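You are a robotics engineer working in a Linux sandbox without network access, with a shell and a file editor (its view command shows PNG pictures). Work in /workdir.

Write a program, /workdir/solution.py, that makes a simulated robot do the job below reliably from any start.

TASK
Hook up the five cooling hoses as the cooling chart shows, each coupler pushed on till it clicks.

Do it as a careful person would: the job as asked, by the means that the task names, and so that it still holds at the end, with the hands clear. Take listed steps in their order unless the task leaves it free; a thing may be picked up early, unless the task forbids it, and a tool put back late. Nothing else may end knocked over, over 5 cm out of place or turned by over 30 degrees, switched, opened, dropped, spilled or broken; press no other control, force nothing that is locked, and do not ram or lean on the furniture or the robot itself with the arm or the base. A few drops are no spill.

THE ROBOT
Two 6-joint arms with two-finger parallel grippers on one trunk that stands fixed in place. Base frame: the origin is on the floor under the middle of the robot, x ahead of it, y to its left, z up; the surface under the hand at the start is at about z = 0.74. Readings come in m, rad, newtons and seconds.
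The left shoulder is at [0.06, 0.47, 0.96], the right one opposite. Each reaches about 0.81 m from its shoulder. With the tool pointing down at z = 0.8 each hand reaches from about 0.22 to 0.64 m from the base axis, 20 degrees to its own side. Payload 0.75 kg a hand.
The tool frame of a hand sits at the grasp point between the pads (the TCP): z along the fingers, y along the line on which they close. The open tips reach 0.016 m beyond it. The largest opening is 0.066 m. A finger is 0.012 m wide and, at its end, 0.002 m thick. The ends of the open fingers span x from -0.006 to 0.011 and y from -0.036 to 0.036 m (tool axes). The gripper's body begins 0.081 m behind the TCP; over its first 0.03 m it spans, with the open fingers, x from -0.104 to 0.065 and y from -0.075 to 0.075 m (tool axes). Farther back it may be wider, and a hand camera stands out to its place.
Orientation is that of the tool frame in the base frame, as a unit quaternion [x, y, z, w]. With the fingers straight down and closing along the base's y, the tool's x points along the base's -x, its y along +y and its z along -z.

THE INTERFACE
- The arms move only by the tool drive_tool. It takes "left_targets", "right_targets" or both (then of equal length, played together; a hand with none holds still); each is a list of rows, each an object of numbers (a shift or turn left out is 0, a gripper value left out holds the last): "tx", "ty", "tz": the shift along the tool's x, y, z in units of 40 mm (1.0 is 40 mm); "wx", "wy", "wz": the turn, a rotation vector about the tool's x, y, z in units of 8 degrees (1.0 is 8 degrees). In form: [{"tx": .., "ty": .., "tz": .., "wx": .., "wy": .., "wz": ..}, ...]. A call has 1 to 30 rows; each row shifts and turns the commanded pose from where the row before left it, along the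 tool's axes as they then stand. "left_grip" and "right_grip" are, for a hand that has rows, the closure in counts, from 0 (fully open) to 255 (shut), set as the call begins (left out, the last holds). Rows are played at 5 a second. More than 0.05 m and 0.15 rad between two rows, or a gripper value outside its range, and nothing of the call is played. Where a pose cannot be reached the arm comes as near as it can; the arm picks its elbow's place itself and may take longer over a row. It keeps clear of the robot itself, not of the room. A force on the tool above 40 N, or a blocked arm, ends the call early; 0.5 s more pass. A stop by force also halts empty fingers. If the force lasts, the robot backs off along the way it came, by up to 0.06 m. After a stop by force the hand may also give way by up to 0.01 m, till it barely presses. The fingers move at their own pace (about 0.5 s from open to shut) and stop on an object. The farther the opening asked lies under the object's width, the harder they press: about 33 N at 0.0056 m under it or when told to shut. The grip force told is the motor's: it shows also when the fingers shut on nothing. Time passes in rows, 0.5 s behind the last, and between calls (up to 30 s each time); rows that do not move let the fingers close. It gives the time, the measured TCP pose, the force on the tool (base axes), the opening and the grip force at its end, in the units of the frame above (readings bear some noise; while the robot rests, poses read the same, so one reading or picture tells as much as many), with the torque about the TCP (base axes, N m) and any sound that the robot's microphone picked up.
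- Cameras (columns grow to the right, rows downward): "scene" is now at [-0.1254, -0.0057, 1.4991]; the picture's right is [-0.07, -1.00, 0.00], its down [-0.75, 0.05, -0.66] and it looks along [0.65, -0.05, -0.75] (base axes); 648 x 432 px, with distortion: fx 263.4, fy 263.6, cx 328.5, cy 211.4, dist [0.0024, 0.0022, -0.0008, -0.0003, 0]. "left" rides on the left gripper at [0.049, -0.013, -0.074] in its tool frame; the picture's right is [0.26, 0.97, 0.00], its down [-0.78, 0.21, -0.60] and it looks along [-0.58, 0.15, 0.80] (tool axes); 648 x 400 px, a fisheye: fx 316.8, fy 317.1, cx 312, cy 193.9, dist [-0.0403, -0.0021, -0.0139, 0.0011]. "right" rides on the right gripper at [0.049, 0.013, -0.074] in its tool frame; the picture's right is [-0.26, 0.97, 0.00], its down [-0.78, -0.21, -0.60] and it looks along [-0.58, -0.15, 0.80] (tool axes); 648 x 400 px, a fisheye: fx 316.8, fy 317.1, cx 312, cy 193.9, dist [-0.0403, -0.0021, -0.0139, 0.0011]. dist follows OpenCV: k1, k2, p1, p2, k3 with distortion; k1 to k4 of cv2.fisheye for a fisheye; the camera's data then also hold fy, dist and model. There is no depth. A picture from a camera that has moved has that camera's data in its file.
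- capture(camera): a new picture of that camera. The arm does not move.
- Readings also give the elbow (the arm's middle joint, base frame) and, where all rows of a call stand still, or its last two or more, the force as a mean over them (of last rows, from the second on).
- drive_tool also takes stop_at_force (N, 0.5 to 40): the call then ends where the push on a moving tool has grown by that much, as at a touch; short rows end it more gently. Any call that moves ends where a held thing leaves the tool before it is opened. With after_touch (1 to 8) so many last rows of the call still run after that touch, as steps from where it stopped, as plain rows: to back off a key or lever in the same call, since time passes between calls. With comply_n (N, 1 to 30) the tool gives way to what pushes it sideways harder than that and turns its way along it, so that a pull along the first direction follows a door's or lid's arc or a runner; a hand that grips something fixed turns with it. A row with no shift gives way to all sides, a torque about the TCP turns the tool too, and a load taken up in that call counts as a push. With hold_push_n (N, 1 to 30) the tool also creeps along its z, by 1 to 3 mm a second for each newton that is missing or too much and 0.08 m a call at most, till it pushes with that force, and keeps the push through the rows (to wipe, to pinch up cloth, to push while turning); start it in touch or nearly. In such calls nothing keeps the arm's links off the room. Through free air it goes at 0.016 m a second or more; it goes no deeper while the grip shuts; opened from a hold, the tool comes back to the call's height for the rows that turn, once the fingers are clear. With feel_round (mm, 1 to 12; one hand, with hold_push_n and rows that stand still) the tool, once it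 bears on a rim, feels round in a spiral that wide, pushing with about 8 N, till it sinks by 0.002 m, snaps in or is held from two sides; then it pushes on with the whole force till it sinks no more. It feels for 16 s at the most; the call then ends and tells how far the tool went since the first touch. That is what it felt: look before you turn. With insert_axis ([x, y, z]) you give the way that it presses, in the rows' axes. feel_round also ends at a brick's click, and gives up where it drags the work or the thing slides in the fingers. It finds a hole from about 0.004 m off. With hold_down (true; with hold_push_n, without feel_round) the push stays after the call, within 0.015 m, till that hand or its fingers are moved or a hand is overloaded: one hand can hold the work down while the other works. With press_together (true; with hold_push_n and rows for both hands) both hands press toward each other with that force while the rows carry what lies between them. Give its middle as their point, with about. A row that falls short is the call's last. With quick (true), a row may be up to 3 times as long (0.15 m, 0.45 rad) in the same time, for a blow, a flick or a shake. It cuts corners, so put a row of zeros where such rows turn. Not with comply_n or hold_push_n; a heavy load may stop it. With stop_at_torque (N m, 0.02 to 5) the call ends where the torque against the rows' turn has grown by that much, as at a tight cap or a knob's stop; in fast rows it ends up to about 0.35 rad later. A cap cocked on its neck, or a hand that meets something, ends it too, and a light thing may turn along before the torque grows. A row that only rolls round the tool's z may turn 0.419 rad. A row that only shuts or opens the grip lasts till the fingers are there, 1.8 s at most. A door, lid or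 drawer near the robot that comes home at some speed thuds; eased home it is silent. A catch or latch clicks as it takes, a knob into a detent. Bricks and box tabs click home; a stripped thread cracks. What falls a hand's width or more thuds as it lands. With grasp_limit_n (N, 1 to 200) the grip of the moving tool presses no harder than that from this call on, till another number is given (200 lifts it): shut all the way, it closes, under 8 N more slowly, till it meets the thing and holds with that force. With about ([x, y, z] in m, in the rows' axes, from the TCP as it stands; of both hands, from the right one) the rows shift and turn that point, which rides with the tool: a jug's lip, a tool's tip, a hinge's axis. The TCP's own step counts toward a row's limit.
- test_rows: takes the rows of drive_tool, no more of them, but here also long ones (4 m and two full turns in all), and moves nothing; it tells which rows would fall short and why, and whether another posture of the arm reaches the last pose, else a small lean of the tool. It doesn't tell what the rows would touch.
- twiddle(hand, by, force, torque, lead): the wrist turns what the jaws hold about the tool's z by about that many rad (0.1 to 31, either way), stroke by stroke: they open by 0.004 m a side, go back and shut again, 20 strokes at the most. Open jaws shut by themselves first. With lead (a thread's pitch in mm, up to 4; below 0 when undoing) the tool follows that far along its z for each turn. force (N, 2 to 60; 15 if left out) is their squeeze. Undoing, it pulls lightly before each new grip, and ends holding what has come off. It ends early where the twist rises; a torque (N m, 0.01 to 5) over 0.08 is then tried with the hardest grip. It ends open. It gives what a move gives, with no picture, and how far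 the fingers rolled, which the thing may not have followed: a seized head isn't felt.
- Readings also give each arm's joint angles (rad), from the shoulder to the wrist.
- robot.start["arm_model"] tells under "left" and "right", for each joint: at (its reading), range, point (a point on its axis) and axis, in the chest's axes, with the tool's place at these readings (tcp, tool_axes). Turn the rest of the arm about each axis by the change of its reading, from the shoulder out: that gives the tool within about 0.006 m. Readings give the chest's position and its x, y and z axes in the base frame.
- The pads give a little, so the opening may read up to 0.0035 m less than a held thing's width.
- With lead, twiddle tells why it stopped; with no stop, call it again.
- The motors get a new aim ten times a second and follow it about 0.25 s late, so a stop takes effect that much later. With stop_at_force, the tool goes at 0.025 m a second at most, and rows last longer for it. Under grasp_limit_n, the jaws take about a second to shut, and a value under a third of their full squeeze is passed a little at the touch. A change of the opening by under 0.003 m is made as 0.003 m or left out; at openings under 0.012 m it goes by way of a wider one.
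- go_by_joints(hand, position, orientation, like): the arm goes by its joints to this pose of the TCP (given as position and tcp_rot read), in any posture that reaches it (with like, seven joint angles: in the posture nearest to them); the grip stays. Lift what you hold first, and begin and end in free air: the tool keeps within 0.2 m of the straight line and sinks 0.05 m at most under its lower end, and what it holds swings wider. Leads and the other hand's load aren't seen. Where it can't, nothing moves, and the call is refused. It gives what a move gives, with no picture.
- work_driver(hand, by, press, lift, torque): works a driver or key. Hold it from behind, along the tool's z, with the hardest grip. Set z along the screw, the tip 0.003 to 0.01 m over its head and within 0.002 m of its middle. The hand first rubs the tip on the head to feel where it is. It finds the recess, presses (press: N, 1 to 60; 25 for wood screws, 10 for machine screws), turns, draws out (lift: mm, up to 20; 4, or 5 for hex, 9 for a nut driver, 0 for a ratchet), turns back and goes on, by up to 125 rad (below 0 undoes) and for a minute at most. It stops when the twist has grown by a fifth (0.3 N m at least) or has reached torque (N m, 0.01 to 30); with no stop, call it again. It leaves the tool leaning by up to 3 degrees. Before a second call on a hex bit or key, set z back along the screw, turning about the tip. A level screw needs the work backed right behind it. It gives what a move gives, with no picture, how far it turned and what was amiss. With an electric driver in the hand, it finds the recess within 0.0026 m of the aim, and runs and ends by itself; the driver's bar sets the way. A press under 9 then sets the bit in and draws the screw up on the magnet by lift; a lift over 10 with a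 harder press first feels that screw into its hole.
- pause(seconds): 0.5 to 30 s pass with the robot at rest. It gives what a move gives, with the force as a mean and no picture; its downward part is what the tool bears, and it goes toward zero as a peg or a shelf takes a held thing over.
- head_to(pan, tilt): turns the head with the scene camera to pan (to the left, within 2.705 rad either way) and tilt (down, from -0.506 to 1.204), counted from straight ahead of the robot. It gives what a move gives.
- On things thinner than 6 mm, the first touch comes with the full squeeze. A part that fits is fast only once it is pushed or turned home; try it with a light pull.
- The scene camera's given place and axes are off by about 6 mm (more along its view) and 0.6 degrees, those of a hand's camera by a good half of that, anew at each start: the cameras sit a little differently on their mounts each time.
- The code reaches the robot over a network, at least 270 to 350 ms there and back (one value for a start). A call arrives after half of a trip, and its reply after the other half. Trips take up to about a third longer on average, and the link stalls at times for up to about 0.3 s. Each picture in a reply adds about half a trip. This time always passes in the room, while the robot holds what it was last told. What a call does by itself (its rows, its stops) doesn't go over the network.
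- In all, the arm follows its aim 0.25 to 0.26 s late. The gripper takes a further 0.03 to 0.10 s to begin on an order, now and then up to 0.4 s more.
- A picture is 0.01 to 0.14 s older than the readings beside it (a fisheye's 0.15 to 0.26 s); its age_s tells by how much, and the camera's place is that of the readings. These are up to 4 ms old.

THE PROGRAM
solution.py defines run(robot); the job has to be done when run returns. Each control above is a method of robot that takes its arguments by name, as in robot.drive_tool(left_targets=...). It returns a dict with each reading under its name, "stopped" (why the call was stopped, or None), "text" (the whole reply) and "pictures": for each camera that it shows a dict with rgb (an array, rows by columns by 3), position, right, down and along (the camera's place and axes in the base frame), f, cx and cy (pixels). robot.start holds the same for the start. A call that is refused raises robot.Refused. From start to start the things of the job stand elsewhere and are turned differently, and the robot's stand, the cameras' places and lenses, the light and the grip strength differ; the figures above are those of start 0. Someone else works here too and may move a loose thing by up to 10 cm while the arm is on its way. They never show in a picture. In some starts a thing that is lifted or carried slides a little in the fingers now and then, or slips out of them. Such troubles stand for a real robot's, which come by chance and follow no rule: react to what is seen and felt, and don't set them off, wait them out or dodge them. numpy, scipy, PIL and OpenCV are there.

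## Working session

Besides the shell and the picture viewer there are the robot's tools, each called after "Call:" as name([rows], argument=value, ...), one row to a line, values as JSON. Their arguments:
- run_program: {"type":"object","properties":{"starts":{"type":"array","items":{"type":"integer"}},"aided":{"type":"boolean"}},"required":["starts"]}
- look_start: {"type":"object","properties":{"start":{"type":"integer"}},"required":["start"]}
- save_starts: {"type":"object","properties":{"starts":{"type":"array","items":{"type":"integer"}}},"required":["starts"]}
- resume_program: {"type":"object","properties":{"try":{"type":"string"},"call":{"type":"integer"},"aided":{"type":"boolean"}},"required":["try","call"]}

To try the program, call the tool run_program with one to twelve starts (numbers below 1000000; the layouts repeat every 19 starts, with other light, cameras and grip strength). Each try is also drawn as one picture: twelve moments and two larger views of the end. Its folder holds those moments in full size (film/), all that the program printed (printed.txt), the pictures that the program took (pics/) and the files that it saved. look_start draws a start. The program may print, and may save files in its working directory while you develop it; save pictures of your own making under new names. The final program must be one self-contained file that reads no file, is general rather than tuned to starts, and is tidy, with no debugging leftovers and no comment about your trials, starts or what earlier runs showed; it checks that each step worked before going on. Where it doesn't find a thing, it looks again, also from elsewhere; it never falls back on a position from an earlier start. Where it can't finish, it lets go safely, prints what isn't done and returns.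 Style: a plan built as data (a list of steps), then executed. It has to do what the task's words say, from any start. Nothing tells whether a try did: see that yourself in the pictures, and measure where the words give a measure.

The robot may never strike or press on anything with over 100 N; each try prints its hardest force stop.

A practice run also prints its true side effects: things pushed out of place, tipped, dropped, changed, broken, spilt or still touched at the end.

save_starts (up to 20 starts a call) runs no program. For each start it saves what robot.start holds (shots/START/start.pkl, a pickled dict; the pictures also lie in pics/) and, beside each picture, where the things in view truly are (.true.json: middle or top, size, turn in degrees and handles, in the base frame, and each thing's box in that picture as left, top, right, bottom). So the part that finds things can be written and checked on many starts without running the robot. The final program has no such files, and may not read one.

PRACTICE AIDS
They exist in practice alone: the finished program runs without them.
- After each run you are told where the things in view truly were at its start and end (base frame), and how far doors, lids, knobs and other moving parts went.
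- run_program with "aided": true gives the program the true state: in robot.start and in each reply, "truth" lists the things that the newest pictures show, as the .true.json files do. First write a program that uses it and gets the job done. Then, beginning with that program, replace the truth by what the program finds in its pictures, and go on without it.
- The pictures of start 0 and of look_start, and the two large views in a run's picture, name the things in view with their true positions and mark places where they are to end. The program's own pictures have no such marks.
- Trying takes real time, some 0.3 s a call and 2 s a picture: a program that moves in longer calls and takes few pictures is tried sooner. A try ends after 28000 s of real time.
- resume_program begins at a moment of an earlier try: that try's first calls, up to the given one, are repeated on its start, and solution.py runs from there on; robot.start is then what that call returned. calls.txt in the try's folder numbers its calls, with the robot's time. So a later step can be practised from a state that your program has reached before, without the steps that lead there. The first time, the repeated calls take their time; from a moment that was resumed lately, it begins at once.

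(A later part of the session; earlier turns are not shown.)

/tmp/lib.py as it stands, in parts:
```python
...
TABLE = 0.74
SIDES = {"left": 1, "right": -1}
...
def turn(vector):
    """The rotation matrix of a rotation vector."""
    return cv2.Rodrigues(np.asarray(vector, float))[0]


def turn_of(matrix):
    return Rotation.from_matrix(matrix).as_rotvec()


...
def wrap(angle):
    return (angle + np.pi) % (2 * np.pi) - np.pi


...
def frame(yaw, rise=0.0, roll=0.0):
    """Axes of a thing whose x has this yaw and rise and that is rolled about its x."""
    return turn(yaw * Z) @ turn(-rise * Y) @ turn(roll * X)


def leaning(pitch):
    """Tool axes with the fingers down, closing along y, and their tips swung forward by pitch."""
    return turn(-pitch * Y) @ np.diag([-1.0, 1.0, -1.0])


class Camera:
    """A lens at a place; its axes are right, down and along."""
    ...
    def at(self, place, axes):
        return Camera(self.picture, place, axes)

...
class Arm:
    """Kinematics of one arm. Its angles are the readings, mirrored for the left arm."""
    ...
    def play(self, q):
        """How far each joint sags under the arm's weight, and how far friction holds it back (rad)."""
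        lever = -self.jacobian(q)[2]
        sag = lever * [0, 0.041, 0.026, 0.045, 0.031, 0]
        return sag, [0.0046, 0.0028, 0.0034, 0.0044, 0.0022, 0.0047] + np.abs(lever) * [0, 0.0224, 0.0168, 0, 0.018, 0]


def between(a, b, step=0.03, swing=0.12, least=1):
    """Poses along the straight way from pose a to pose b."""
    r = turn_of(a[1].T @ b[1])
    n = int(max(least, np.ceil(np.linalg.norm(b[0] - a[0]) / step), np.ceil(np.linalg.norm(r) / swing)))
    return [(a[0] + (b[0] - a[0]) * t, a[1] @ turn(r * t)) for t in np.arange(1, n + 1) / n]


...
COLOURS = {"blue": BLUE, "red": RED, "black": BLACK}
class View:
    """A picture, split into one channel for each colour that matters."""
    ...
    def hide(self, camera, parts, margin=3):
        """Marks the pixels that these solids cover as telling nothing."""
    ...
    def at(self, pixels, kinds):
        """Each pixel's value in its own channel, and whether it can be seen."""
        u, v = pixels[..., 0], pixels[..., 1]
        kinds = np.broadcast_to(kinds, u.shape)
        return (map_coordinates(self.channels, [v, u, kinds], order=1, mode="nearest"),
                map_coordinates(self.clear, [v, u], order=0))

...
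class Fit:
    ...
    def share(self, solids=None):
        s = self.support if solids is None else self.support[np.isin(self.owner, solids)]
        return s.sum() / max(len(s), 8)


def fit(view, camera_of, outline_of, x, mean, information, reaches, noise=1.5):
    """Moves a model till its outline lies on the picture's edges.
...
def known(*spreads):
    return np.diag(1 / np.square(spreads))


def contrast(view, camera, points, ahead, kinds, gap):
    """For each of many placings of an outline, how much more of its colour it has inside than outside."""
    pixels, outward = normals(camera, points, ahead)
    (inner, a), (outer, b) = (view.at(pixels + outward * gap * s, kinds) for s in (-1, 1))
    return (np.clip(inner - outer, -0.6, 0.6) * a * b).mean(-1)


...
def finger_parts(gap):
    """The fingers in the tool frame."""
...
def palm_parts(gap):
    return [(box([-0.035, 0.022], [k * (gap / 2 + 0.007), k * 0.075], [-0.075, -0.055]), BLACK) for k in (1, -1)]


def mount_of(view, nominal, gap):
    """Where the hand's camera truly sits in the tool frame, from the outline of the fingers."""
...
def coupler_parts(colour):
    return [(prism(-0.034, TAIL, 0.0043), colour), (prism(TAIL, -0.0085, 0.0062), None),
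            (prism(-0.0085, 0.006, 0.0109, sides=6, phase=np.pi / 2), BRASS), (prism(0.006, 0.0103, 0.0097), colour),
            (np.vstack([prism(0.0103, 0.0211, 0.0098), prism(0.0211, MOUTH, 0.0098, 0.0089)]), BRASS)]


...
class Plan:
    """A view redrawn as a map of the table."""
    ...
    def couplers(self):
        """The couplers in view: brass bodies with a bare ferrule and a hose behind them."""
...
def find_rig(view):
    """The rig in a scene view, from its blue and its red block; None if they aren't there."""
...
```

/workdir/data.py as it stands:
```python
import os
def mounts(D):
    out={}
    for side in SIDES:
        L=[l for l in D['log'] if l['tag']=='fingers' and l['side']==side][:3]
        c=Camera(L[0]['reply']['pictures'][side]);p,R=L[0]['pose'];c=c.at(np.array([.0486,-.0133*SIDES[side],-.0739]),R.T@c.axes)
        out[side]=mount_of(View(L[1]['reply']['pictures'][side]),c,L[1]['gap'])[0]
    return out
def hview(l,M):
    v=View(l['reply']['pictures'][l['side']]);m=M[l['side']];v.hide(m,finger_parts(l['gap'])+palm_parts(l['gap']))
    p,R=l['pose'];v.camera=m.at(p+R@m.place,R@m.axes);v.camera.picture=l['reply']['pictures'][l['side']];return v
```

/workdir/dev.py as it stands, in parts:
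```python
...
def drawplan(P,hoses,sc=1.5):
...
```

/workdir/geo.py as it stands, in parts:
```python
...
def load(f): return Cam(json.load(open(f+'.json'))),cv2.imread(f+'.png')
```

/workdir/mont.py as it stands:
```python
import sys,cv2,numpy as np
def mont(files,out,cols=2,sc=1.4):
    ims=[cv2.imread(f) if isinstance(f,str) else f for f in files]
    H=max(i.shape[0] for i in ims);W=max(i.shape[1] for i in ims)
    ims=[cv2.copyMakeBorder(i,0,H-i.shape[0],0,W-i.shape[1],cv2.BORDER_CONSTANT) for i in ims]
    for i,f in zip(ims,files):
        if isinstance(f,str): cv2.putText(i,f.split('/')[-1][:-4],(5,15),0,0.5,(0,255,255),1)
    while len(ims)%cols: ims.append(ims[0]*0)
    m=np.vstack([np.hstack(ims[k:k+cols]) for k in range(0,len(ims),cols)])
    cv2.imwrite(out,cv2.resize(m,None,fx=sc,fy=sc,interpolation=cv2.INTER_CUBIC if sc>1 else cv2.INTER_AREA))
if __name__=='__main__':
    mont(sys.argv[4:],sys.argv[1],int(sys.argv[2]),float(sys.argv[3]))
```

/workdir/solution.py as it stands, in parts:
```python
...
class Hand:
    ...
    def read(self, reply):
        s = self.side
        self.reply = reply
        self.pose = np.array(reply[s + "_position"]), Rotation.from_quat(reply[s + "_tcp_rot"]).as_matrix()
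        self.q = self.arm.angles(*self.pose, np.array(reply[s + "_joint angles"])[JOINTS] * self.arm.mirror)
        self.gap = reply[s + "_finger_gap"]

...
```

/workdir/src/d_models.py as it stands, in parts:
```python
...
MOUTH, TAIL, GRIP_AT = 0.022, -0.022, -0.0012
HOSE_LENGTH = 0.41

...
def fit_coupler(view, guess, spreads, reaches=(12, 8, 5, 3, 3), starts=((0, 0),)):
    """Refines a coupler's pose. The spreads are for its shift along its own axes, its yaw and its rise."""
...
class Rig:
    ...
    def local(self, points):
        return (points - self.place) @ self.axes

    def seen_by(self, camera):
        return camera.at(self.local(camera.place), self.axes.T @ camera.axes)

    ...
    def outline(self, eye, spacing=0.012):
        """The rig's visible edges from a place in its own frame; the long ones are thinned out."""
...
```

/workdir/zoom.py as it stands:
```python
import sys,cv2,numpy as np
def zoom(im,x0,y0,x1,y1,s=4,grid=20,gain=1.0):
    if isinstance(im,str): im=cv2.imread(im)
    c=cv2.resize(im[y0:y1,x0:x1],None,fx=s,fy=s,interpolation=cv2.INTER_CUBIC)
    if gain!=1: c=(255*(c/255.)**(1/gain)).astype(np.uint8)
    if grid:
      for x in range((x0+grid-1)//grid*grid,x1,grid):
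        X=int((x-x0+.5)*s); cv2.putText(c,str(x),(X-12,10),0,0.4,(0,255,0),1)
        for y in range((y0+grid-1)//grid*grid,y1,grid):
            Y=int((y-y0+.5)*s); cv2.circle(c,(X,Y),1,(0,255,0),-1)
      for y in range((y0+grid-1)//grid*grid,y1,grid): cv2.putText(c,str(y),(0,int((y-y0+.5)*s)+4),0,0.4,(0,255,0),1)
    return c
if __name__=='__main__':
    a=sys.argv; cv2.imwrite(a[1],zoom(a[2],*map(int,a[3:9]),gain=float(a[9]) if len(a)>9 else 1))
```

View /workdir/v/a.png

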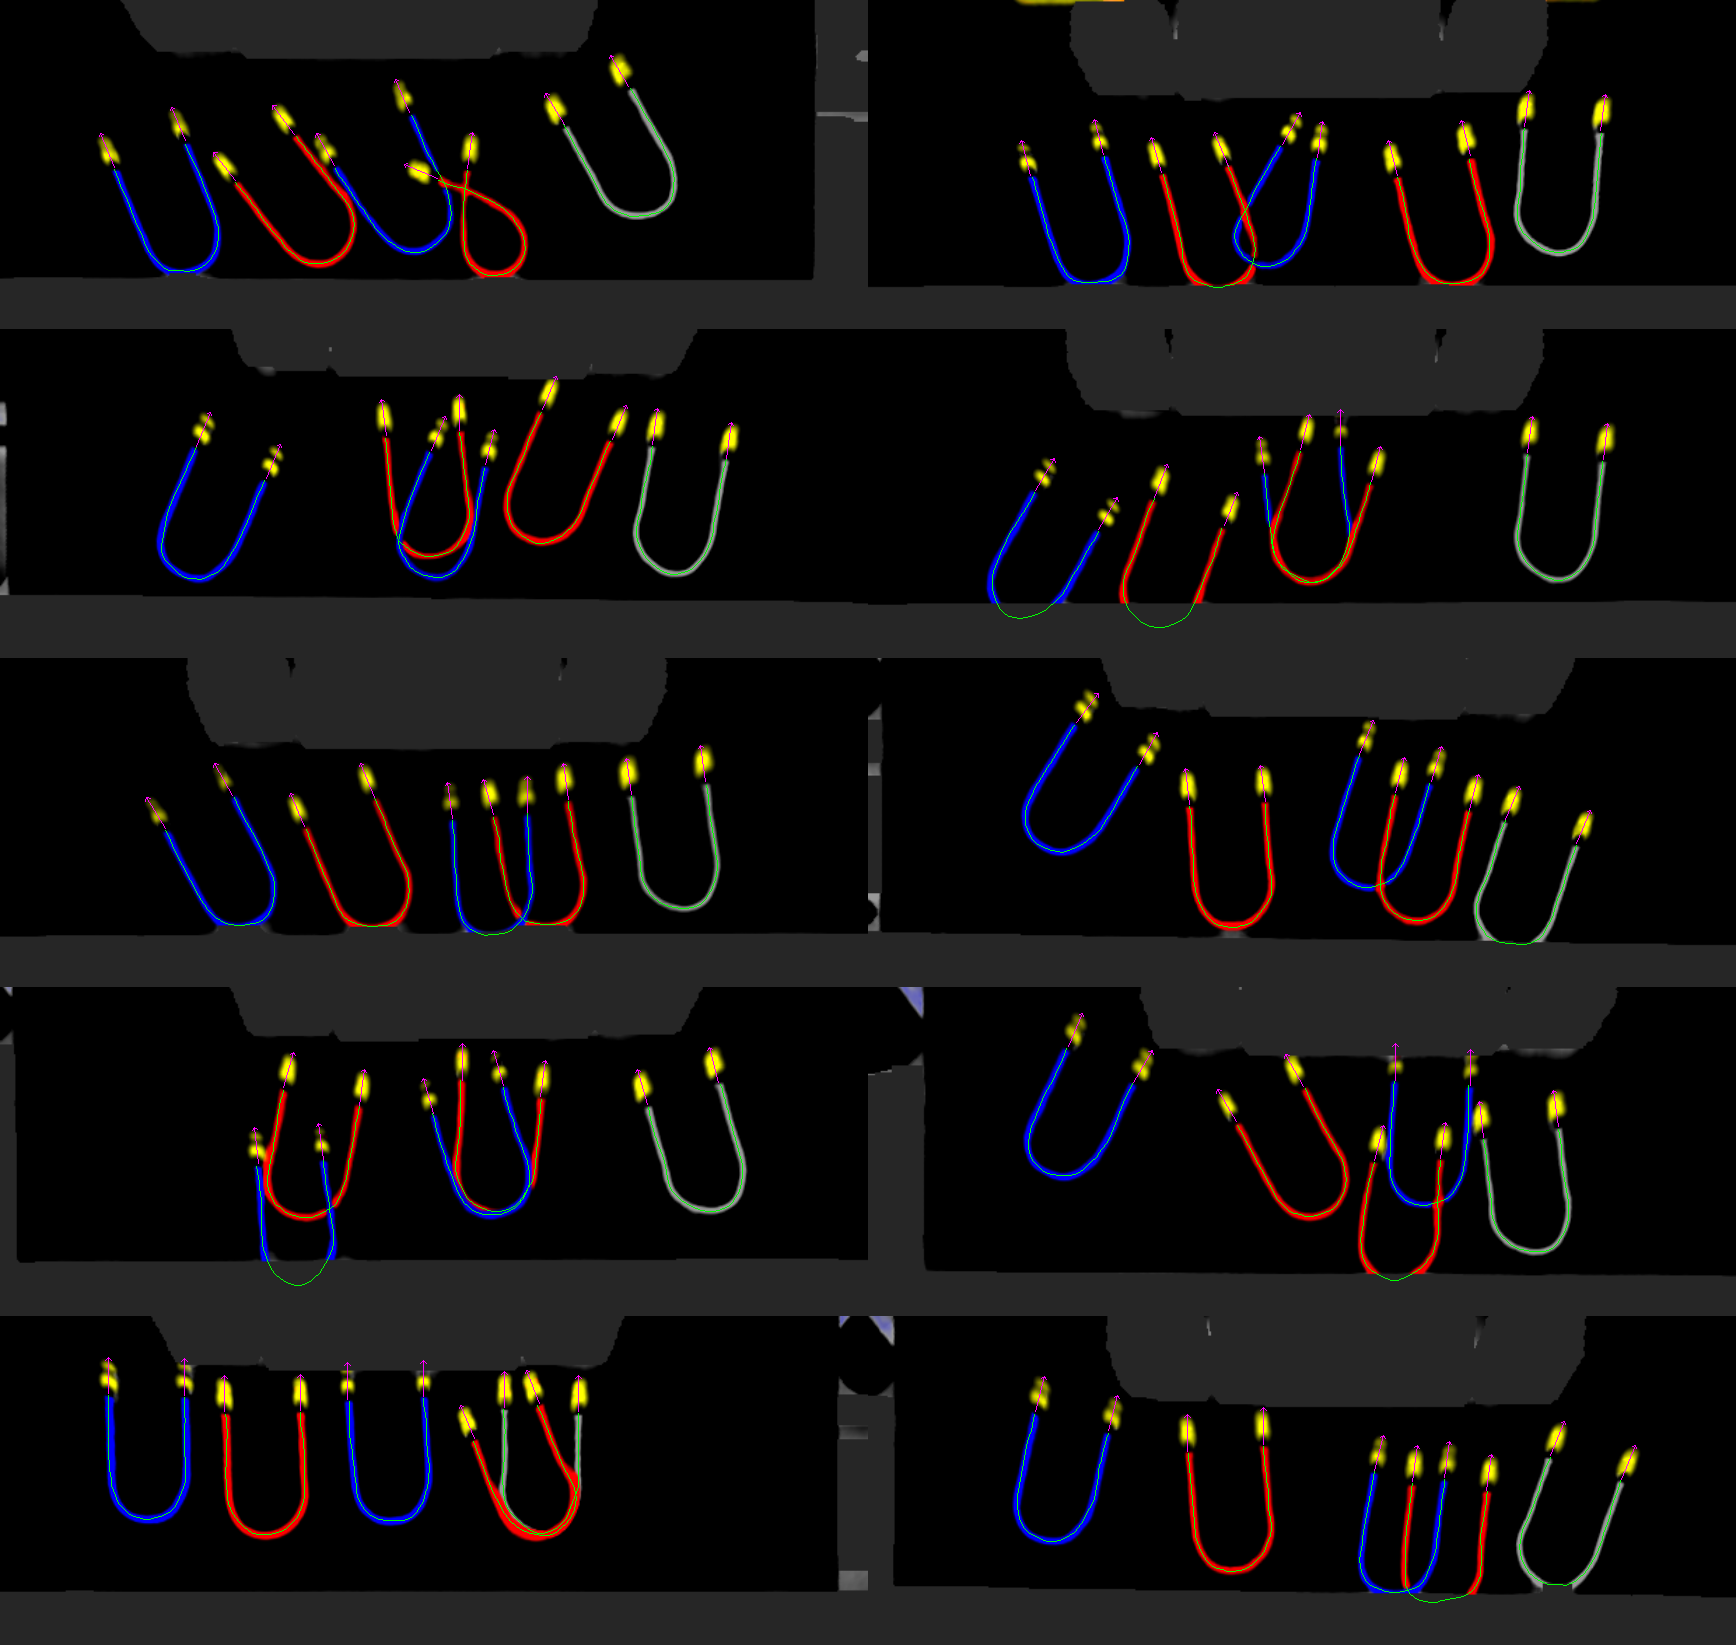

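```bash
cd /workdir; sed -i 's/HOSE_LENGTH = 0.41/HOSE_LENGTH = 0.40/' src/d_models.py
cat >> src/d_models.py <<'E'


def fit_hand(view, rig, place, spread, swing):
    """How a hand at place has to be shifted and turned so that its camera shows the rig as the view does."""
    eye = view.camera

    def camera_of(x):
        twist = turn(x[3:])
        return rig.seen_by(eye.at(place + x[:3] + twist @ (eye.place - place), twist @ eye.axes))

    points, ahead, kinds, _ = rig.outline(rig.local(eye.place), 0.03)
    steps = np.linspace(-2.2 * spread, 2.2 * spread, 15)
    shifts = np.array(list(itertools.product(steps[1::3], steps, steps[2:-2])))
    guesses = []
    for roll in (-swing, 0, swing):
        moved = (shifts @ rig.axes)[:, None]
        score = contrast(view, camera_of(np.r_[0, 0, 0, roll, 0, 0]), points - moved, ahead - moved, kinds, 4)
        guesses.append(np.r_[shifts[score.argmax()], roll, 0, 0])
    return max((fit(view, camera_of, rig.outline, guess, np.zeros(6), known(*[spread] * 3, *[swing] * 3),
                    (16, 12, 8, 5, 3, 3)) for guess in [np.zeros(6)] + guesses), key=Fit.share)
E
cat > t.py <<'E'
exec(open('dev.py').read());exec(open('data.py').read())
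import time
for s in (1,2,3,7):
    D=pickle.load(open(f'runs/013_start{s}/log.pkl','rb'));M=mounts(D)
    rig=find_rig(View(D['scene']['pictures']['scene']))
    if s==1: print({k:v for k,v in D['log'][5]['reply'].items() if k.startswith('left')},{k:v for k,v in D['log'][5]['reply']['pictures']['left'].items() if k!='rgb'})
    for side in SIDES:
        dp,dR=np.zeros(3),np.eye(3);first=True
        def hv(l):
            l=dict(l);l['pose']=(l['pose'][0]+dp,dR@l['pose'][1]);return hview(l,M),l['pose']
        for l in [l for l in D['log'] if l['tag']=='port' and l['side']==side][3:4]*2:
            v,pose=hv(l);t=time.time();f=fit_hand(v,rig,pose[0],*((.013,.05) if first else (.004,.03)));first=False
            dp=dp+f.x[:3];dR=turn(f.x[3:])@dR
            print(s,side,(dp*1000).round(1),np.degrees(turn_of(dR)).round(1),round(f.share(),2),round(time.time()-t,1))
        for l in [l for l in D['log'] if l['tag']=='coupler' and l['side']==side]:
            v,pose=hv(l);T=l['target'];tc=np.array(T['centre']);t=time.time()
            cs=[c for c in Plan(v,tc[:2]-.08,tc[:2]+.08).couplers() if c.colour==COLOURS[T['name'].split()[0]]]
            if not cs: print('   none');continue
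            c=min(cs,key=lambda c:np.linalg.norm(c.place-tc))
            f=fit_coupler(v,c,(.01,.006,.004,.15,.04),(16,12,8,5,3,3),((0,0),(-.007,0)))
            print('    plan',((c.place-tc)*1000).round(1),'fit',((f.place-tc)*1000).round(1),np.degrees([wrap(f.yaw-np.radians(T['yaw']+90)),f.rise,f.roll]).round(1),round(f.score,2),round(time.time()-t,1))
E
python3 t.py
```

```text
{} {'position': array([0.3386, 0.2646, 0.8252]), 'right': array([-0.4757,  0.8727, -0.11  ]), 'down': array([0.3173, 0.2869, 0.9039]), 'along': array([ 0.8204,  0.395 , -0.4134]), 'f': 316.8, 'cx': 312.0, 'cy': 193.9, 'fy': 317.1, 'dist': array([-0.0403, -0.0021, -0.0139,  0.0011]), 'model': 'fisheye', 'age_s': 0.235}
1 left [-5.5 -6.2 -0.2] [-0.  -0.2  2.2] 0.77 0.5
1 left [-5.5 -6.2 -0.2] [-0.  -0.2  2.2] 0.78 0.5
    plan [ -2.  -10.   -0.5] fit [ -6.2 -10.4  -3.6] [-0.  -0.4  1.1] 0.92 0.1
    plan [ 0.  -8.  -0.5] fit [ -6.3 -10.5  -3.1] [-0.1 -1.   0.3] 0.81 0.1
    plan [ -2.  -10.   -0.5] fit [ -6.7 -10.9  -2.9] [0.3 0.1 0.6] 0.91 0.1
    plan [-2.  -8.  -0.5] fit [ -7.1 -10.5  -3.1] [ 0.1 -0.6  0.4] 0.9 0.1
    plan [  0.  -16.   -0.5] fit [ -5.9 -11.6  -0.8] [0.1 0.3 0.9] 0.89 0.1
    plan [  4.  -18.   -0.5] fit [ -6.7 -11.4  -0.7] [ 0.1 -0.2  0.6] 0.85 0.1
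1 right [-10.2 -11.1  -1.2] [ 1.8  0.8 -0.5] 0.74 0.5
1 right [-10.2 -11.2  -1.2] [ 1.8  0.8 -0.5] 0.76 0.5
    plan [ -4.  -12.   -0.5] fit [ -7.4 -10.2  -3.1] [-0.1 -1.2 -0.7] 0.89 0.1
    plan [  2.  -12.   -0.5] fit [-6.1 -9.5 -2.4] [ 0.1 -1.7 -0.1] 0.88 0.1
    plan [-2.  -8.  -0.5] fit [-7.3 -9.7 -3.5] [-0.1 -0.4 -0.5] 0.87 0.1
    plan [ 0.  -6.  -0.5] fit [-6.2 -9.  -3. ] [-0.1 -0.6 -1.5] 0.87 0.1
    plan [  6.  -12.   -0.5] fit [ -4.1 -11.4   0.1] [-0.5 -0.2 -1.2] 0.89 0.1
    plan [ -4.  -12.   -0.5] fit [ -4.3 -10.9   0.1] [-0.3 -0.5  0.6] 0.8 0.1
2 left [18.  11.3  0.8] [ 1.2 -0.4 -3.2] 0.74 0.5
2 left [18.1 11.3  0.8] [ 1.2 -0.3 -3.2] 0.75 0.5
    plan [24.  10.  -0.5] fit [18.4 11.4 -2.3] [-0.6 -0.9  0.1] 0.85 0.1
    plan [12.  22.  -0.5] fit [ 2.7 19.4 -0.3] [ 0.2 -0.2  1.9] 0.39 0.1
    plan [24.  14.  -0.5] fit [20.1 12.2 -2.7] [-1.4  0.3  0.6] 0.91 0.1
    plan [30.  14.  -0.5] fit [19.8 12.7 -1.9] [-1.1 -0.3  0.7] 0.88 0.1
2 right [13.1 10.6 -0.8] [ 2.  0. -3.] 0.78 0.5
2 right [13.1 10.7 -0.8] [ 2.  0. -3.] 0.8 0.5
    plan [22.  10.  -0.5] fit [16.8 11.5 -2.4] [-1.1 -0.6 -0.3] 0.92 0.1
    plan [26.  12.  -0.5] fit [17.3 12.  -1.6] [-1.1 -0.7 -0.3] 0.86 0.1
    plan [22.   8.  -0.5] fit [16.6 10.2 -2. ] [-0.3 -0.1 -0.7] 0.93 0.1
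    plan [26.   6.  -0.5] fit [16.8 10.8 -1.1] [-0.2 -0.5  0.4] 0.86 0.1
    plan [24.   8.  -0.5] fit [17.1 10.5 -0.5] [-0.6 -0.4 -1.1] 0.85 0.1
    plan [28.   6.  -0.5] fit [16.9 11.2 -0.2] [-0.7 -0.8  0.2] 0.85 0.1
3 left [ 7.5 -4.5 -1. ] [-2.9  0.9  2.7] 0.78 0.5
3 left [ 7.5 -4.5 -0.9] [-2.9  0.9  2.8] 0.78 0.5
    plan [ 8.  -8.  -0.5] fit [ 5.8 -7.6 -6.5] [-0.9 -1.  -0.2] 0.85 0.1
    plan [  6.  -10.   -0.5] fit [ 5.9 -7.6 -7. ] [-0.7 -1.   1.4] 0.83 0.1
    plan [16.  -8.  -0.5] fit [12.  -6.8 -4. ] [0.1 0.2 1.2] 0.91 0.1
    plan [ 20.  -10.   -0.5] fit [13.2 -8.  -3.4] [-0.   0.3  2. ] 0.83 0.1
    plan [22.  -4.  -0.5] fit [13.7 -5.3 -1. ] [0.2 0.2 0.8] 0.89 0.1
    plan [ 2.   0.  -0.5] fit [-4.4 -7.   0. ] [ 1.  -0.  39.1] 0.36 0.1
3 right [20.  -8.1  2.3] [-2.8 -1.1 -0.4] 0.67 0.5
3 right [20.1 -8.1  2.3] [-2.8 -1.1 -0.4] 0.69 0.5
   none
    plan [22.  -8.  -0.5] fit [13.7 -6.9 -2.2] [-1.2 -0.1  0.2] 0.81 0.1
   none
    plan [16.  -6.  -0.5] fit [11.9 -5.6 -3.9] [-0.1 -1.1 -1.9] 0.83 0.1
   none
    plan [18.  -6.  -0.5] fit [14.7 -5.5 -3.7] [ 0.7 -0.4 -1.4] 0.82 0.1
7 left [-9.1 -4.7  1.6] [-0.  -0.6 -1. ] 0.82 0.4
7 left [-9.2 -4.6  1.5] [-0.  -0.7 -1.1] 0.79 0.4
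    plan [-2.  -6.  -0.5] fit [-7.1 -3.2 -1.4] [-0.6 -0.4  2.7] 0.83 0.1
    plan [ 2.  -8.  -0.5] fit [-7.  -2.6 -1.4] [-0.4 -0.5  3.2] 0.82 0.1
    plan [-2.   2.  -0.5] fit [-6.4 -1.5 -1.4] [-0.5  0.5  1.6] 0.86 0.1
    plan [ 2.   4.  -0.5] fit [-6.1 -1.1 -1.1] [-0.5  0.4  1.8] 0.92 0.1
7 right [-11.4   2.5   0.9] [-0.5 -0.9  3.5] 0.81 0.5
7 right [-11.3   2.5   0.9] [-0.5 -0.9  3.5] 0.8 0.5
    plan [ 0.   0.  -0.5] fit [-5.8 -2.2 -0.6] [-0.4 -0.9 -2.9] 0.91 0.1
    plan [ 8.   0.  -0.5] fit [-4.6 -2.2 -0. ] [-0.4 -0.7 -2.6] 0.85 0.1
    plan [-2.  -4.  -0.5] fit [-7.6 -2.4 -1.9] [ 0.  -0.6 -1.6] 0.87 0.1
    plan [ 2.  -6.  -0.5] fit [-7.3 -2.6 -1.2] [-0.1 -1.  -0.4] 0.78 0.1
    plan [-2.  -2.  -0.5] fit [-7.6 -2.3 -1.8] [ 0.1 -0.6 -0.5] 0.86 0.1
    plan [-10.   -4.   -0.5] fit [-8.2 -2.3 -1. ] [ 0.3  0.7 -0.3] 0.85 0.1
```

```bash
cd /workdir; cat > t2.py <<'E'
exec(open('dev.py').read());exec(open('data.py').read())
D=pickle.load(open(f'runs/013_start3/log.pkl','rb'));M=mounts(D);ims=[]
dp=np.array([.02,-.008,.002]);dR=turn(np.radians([-2.8,-1.1,-.4]))
for l in [l for l in D['log'] if l['tag']=='coupler' and l['side']=='right'][0:4:2]:
    l=dict(l);l['pose']=(l['pose'][0]+dp,dR@l['pose'][1]);v=hview(l,M);tc=np.array(l['target']['centre'])
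    P=Plan(v,tc[:2]-.08,tc[:2]+.08);print(P.couplers(),l['target']['name'])
    ims+=[np.asarray(v.camera.picture['rgb'])[...,::-1].copy(),drawplan(P,[],5)]
mont(ims,'v/a.png',2,1)
E
python3 t2.py
```

```text
[Coupler(colour=2, place=array([ 0.488 , -0.324 ,  0.7495]), yaw=np.float64(-2.6179938779914944), score=np.float32(0.5192016), rise=0.0, roll=0.0)] black hose coupler
[Coupler(colour=1, place=array([ 0.469 , -0.056 ,  0.7495]), yaw=np.float64(0.0), score=np.float32(0.71946484), rise=0.0, roll=0.0), Coupler(colour=1, place=array([ 0.419 , -0.096 ,  0.7495]), yaw=np.float64(-1.8325957145940461), score=np.float32(0.4602028), rise=0.0, roll=0.0)] red hose coupler
```

View /workdir/v/a.png

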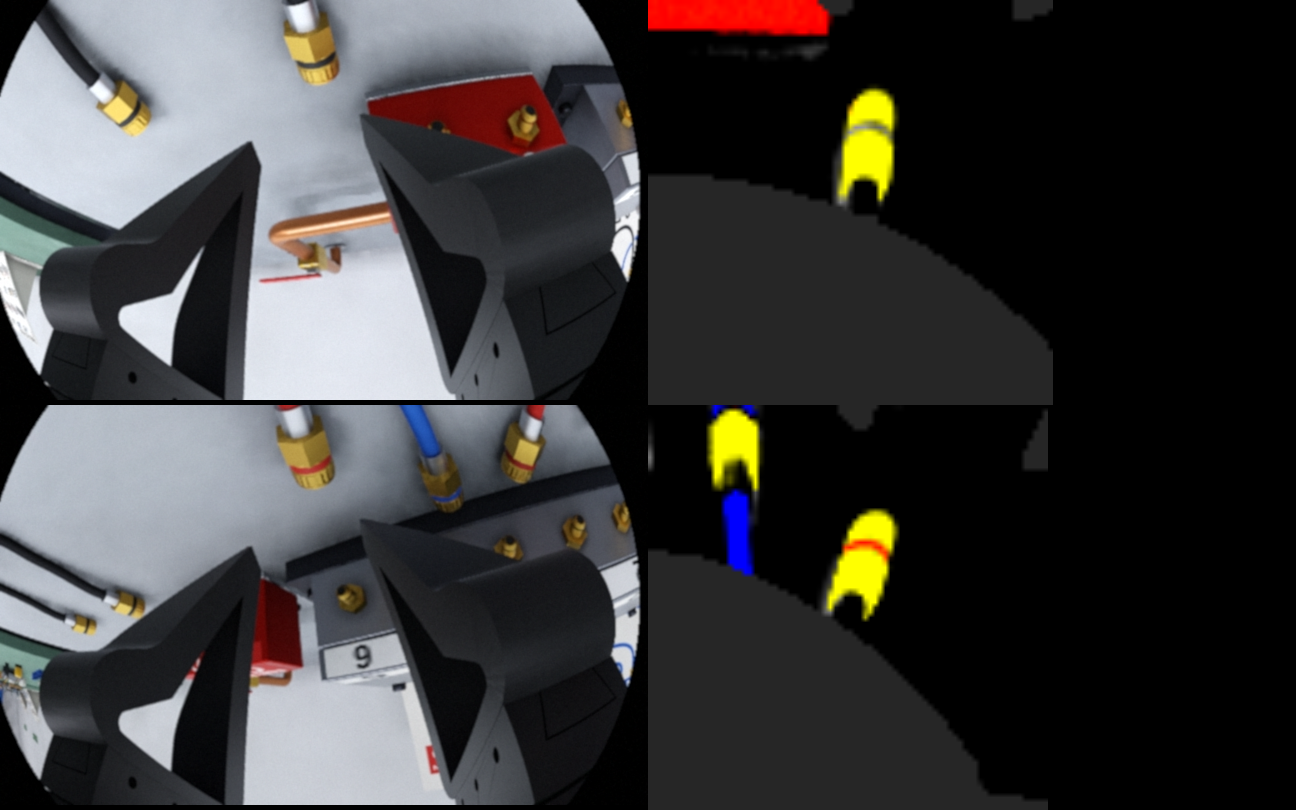

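```bash
cd /workdir; cat > src/g_hand.py <<'E'


# --------------------------------------------------------------------- hands

WIDE, AJAR, NARROW, SHUT = 60, 120, 148, 255     # openings of about 50, 35, 28 and 0 mm
HELD_AT = np.array([0.0045, 0, 0.0085])          # where the pads take a coupler, in the tool frame


class Trouble(Exception):
    """A step did not work."""


class Hand:
    """An arm with its gripper and camera.

    Poses are (place, axes) as the tool truly stands among the things; shift and twist lead from the
    readings to these. The soft joints are commanded past their goals by their sag and friction.
    """

    def __init__(self, robot, side):
        self.robot, self.side, self.arm = robot, side, Arm(robot.start, side)
        self.shift, self.twist = np.zeros(3), np.eye(3)
        self.way = np.zeros(6)          # the way that each joint went last
        self.bias = np.zeros((2, 6))    # what each joint needs beyond the model, going up and going down
        self.clicked = self.parked = False
        self.held = None                # the coupler in the fingers, in the tool frame
        self.read(robot.start)
        self.aim = place, axes = self.reading
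        camera = Camera(robot.start["pictures"][side])
        self.mount = camera.at(axes.T @ (camera.place - place), axes.T @ camera.axes)

    def read(self, reply):
        place, rotation, self.gap = (reply[f"{self.side}_{name}"] for name in ("position", "tcp_rot", "finger_gap"))
        self.reading = np.array(place), Rotation.from_quat(rotation).as_matrix()
        self.q = self.arm.angles(*self.reading)
        self.clicked |= "snap" in str(reply.get("heard"))

    @property
    def pose(self):
        return self.reading[0] + self.shift, self.twist @ self.reading[1]

    def as_read(self, pose):
        return pose[0] - self.shift, self.twist.T @ pose[1]

    def angles(self, pose):
        return self.arm.angles(*self.as_read(pose))

    def strain(self, poses):
        return self.arm.strain([self.as_read(pose) for pose in poses])

    def drive(self, commands, grip=None):
        """Plays commanded joint angles as rows. Tells whether they ran to their end."""
        poses = [self.aim]
        for q in commands:
            poses += between(poses[-1], self.arm.pose(q), 0.045, 0.14)
        rows = [dict(zip(("tx", "ty", "tz", "wx", "wy", "wz"),
                         map(float, [*a[1].T @ (b[0] - a[0]) / 0.04, *turn_of(a[1].T @ b[1]) / np.radians(8)])))
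                for a, b in zip(poses, poses[1:])]
        self.aim, self.parked = poses[-1], False
        for first in range(0, len(rows), 30):
            order = {f"{self.side}_targets": rows[first:first + 30]}
            if grip is not None:
                order[f"{self.side}_grip"] = grip
            reply = self.robot.drive_tool(**order)
            self.read(reply)
            if reply["stopped"]:
                self.aim = self.reading
                return False
        return True

    def commands(self, goals):
        """The commands that take the joints through these angles."""
        last, found = self.q, []
        for q in goals:
            moved = np.abs(q - last) > 0.001
            self.way, last = np.where(moved, np.sign(q - last), self.way), np.where(moved, q, last)
            sag, friction = self.arm.play(q)
            found.append(q - sag + self.way * friction + np.where(self.way > 0, *self.bias))
        return found

    def learn(self, goal):
        self.bias[(self.way <= 0).astype(int), range(6)] += np.clip(goal - self.q, -0.008, 0.008)
        self.bias = np.clip(self.bias, -0.02, 0.02)

    def route(self, poses, step):
        """Joint angles that lead through the poses: the tool goes straight while its joints turn evenly."""
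        goals, (here, _), q = [], self.reading, self.q
        for pose in poses:
            there, goal = self.as_read(pose)[0], self.angles(pose)
            count = int(max(np.linalg.norm(there - here) / step, np.abs(goal - q).max() / (5 * step))) + 1
            goals += [self.arm.angles(here + (there - here) * t, self.arm.pose(q + (goal - q) * t)[1])
                      for t in np.arange(1, count + 1) / count]
            here, q = there, goal
        return goals

    def move(self, *poses, step=0.025, grip=None):
        goals = self.route(poses, step)
        if not self.drive(self.commands(goals), grip) or np.linalg.norm(self.pose[0] - poses[-1][0]) > 0.03:
            raise Trouble(f"the {self.side} hand was held up")

    def settle(self, pose, tolerance=0.0007, tries=4):
        """Corrects a move that has just ended, till the readings show the pose."""
        goal = self.angles(pose)
        for _ in range(tries):
            place, axes = self.pose
            if max(np.linalg.norm(place - pose[0]), 0.05 * np.linalg.norm(turn_of(axes.T @ pose[1]))) < tolerance:
                return
            self.learn(goal)
            self.drive(self.commands([goal]))

    def grip(self, count):
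        self.drive([self.arm.angles(*self.aim)] * 2, count)

    def jump(self, place, axes):
        """Goes through free air to a pose as read."""
        like = np.insert(self.arm.angles(place, axes) * self.arm.mirror, 2, 0.0)
        self.read(self.robot.go_by_joints(hand=self.side, position=place.tolist(), like=like.tolist(),
                                          orientation=Rotation.from_matrix(axes).as_quat().tolist()))
        self.aim, self.parked = (place, axes), False
        self.bias *= 0.5

    def park(self):
        """Rises and goes where it is out of the way of the other hand and of the scene camera."""
        if self.parked:
            return
        if self.pose[0][2] < TABLE + 0.12:
            place, axes = self.reading
            wrist = self.q * [1, 0, 0, 1, 1, 1] + self.arm.angles(place + [0, 0, 0.1], axes) * [0, 1, 1, 0, 0, 0]
            self.drive(np.linspace(self.q, wrist, 6)[1:])
        self.jump(np.array([0.3, 0.5 * SIDES[self.side], TABLE + 0.31]), leaning(0))
        self.parked = True

    def look(self):
        view = View(self.robot.capture(camera=self.side)["pictures"][self.side])
        view.hide(self.mount, finger_parts(self.gap) + palm_parts(self.gap))
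        place, axes = self.pose
        view.camera = view.camera.at(place + axes @ self.mount.place, axes @ self.mount.axes)
        return view

    def find_mount(self):
        """Finds where the camera truly sits, looking at the fingers against the table."""
        for side, height in ((0.42, 0.16), (0.47, 0.12), (0.3, 0.2)):
            self.jump(np.array([0.45, side * SIDES[self.side], TABLE + height]), leaning(0.17))
            self.grip(AJAR)
            view = View(self.robot.capture(camera=self.side)["pictures"][self.side])
            mount, share = mount_of(view, self.mount, self.gap)
            if share > 0.6:
                self.mount = mount
                return
        raise Trouble(f"the {self.side} camera doesn't show its fingers")

    def sight(self, view, rig, spread=0.005, swing=0.025):
        """Corrects the pose by a view of the rig. Tells whether the rig was recognised."""
        found = fit_hand(view, rig, self.pose[0], spread, swing)
        if found.share() > 0.55:
            self.shift, self.twist = self.shift + found.x[:3], turn(found.x[3:]) @ self.twist
        return found.share() > 0.55

    def holds(self):
        return 0.016 < self.gap < 0.0235

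    def in_room(self):
        """The held coupler in the base frame."""
        return self.held.seen_from(*self.pose)

    def see_held(self, view):
        """Finds how the coupler sits in the fingers and hides it in the view. Tells whether it is there."""
        place, axes = self.pose
        level = leaning(self.pitch).T
        eye = view.camera
        view.camera = eye.at(level.T @ self.mount.place, level.T @ self.mount.axes)
        found = fit_coupler(view, self.held.seen_from(np.zeros(3), level.T), (0.004, 0.0006, 0.003, 0.02, 0.12),
                            starts=((0, 0), (0, -0.15), (0, 0.15)))
        view.camera = eye
        if found.score > 0.45:
            self.held = found.seen_from(np.zeros(3), level)
        coupler = self.in_room()
        view.hide(eye, [(coupler.place + corners @ coupler.axes.T, None) for corners, _ in coupler_parts(None)])
        return found.score > 0.45
E
```

```text
(no output)
```

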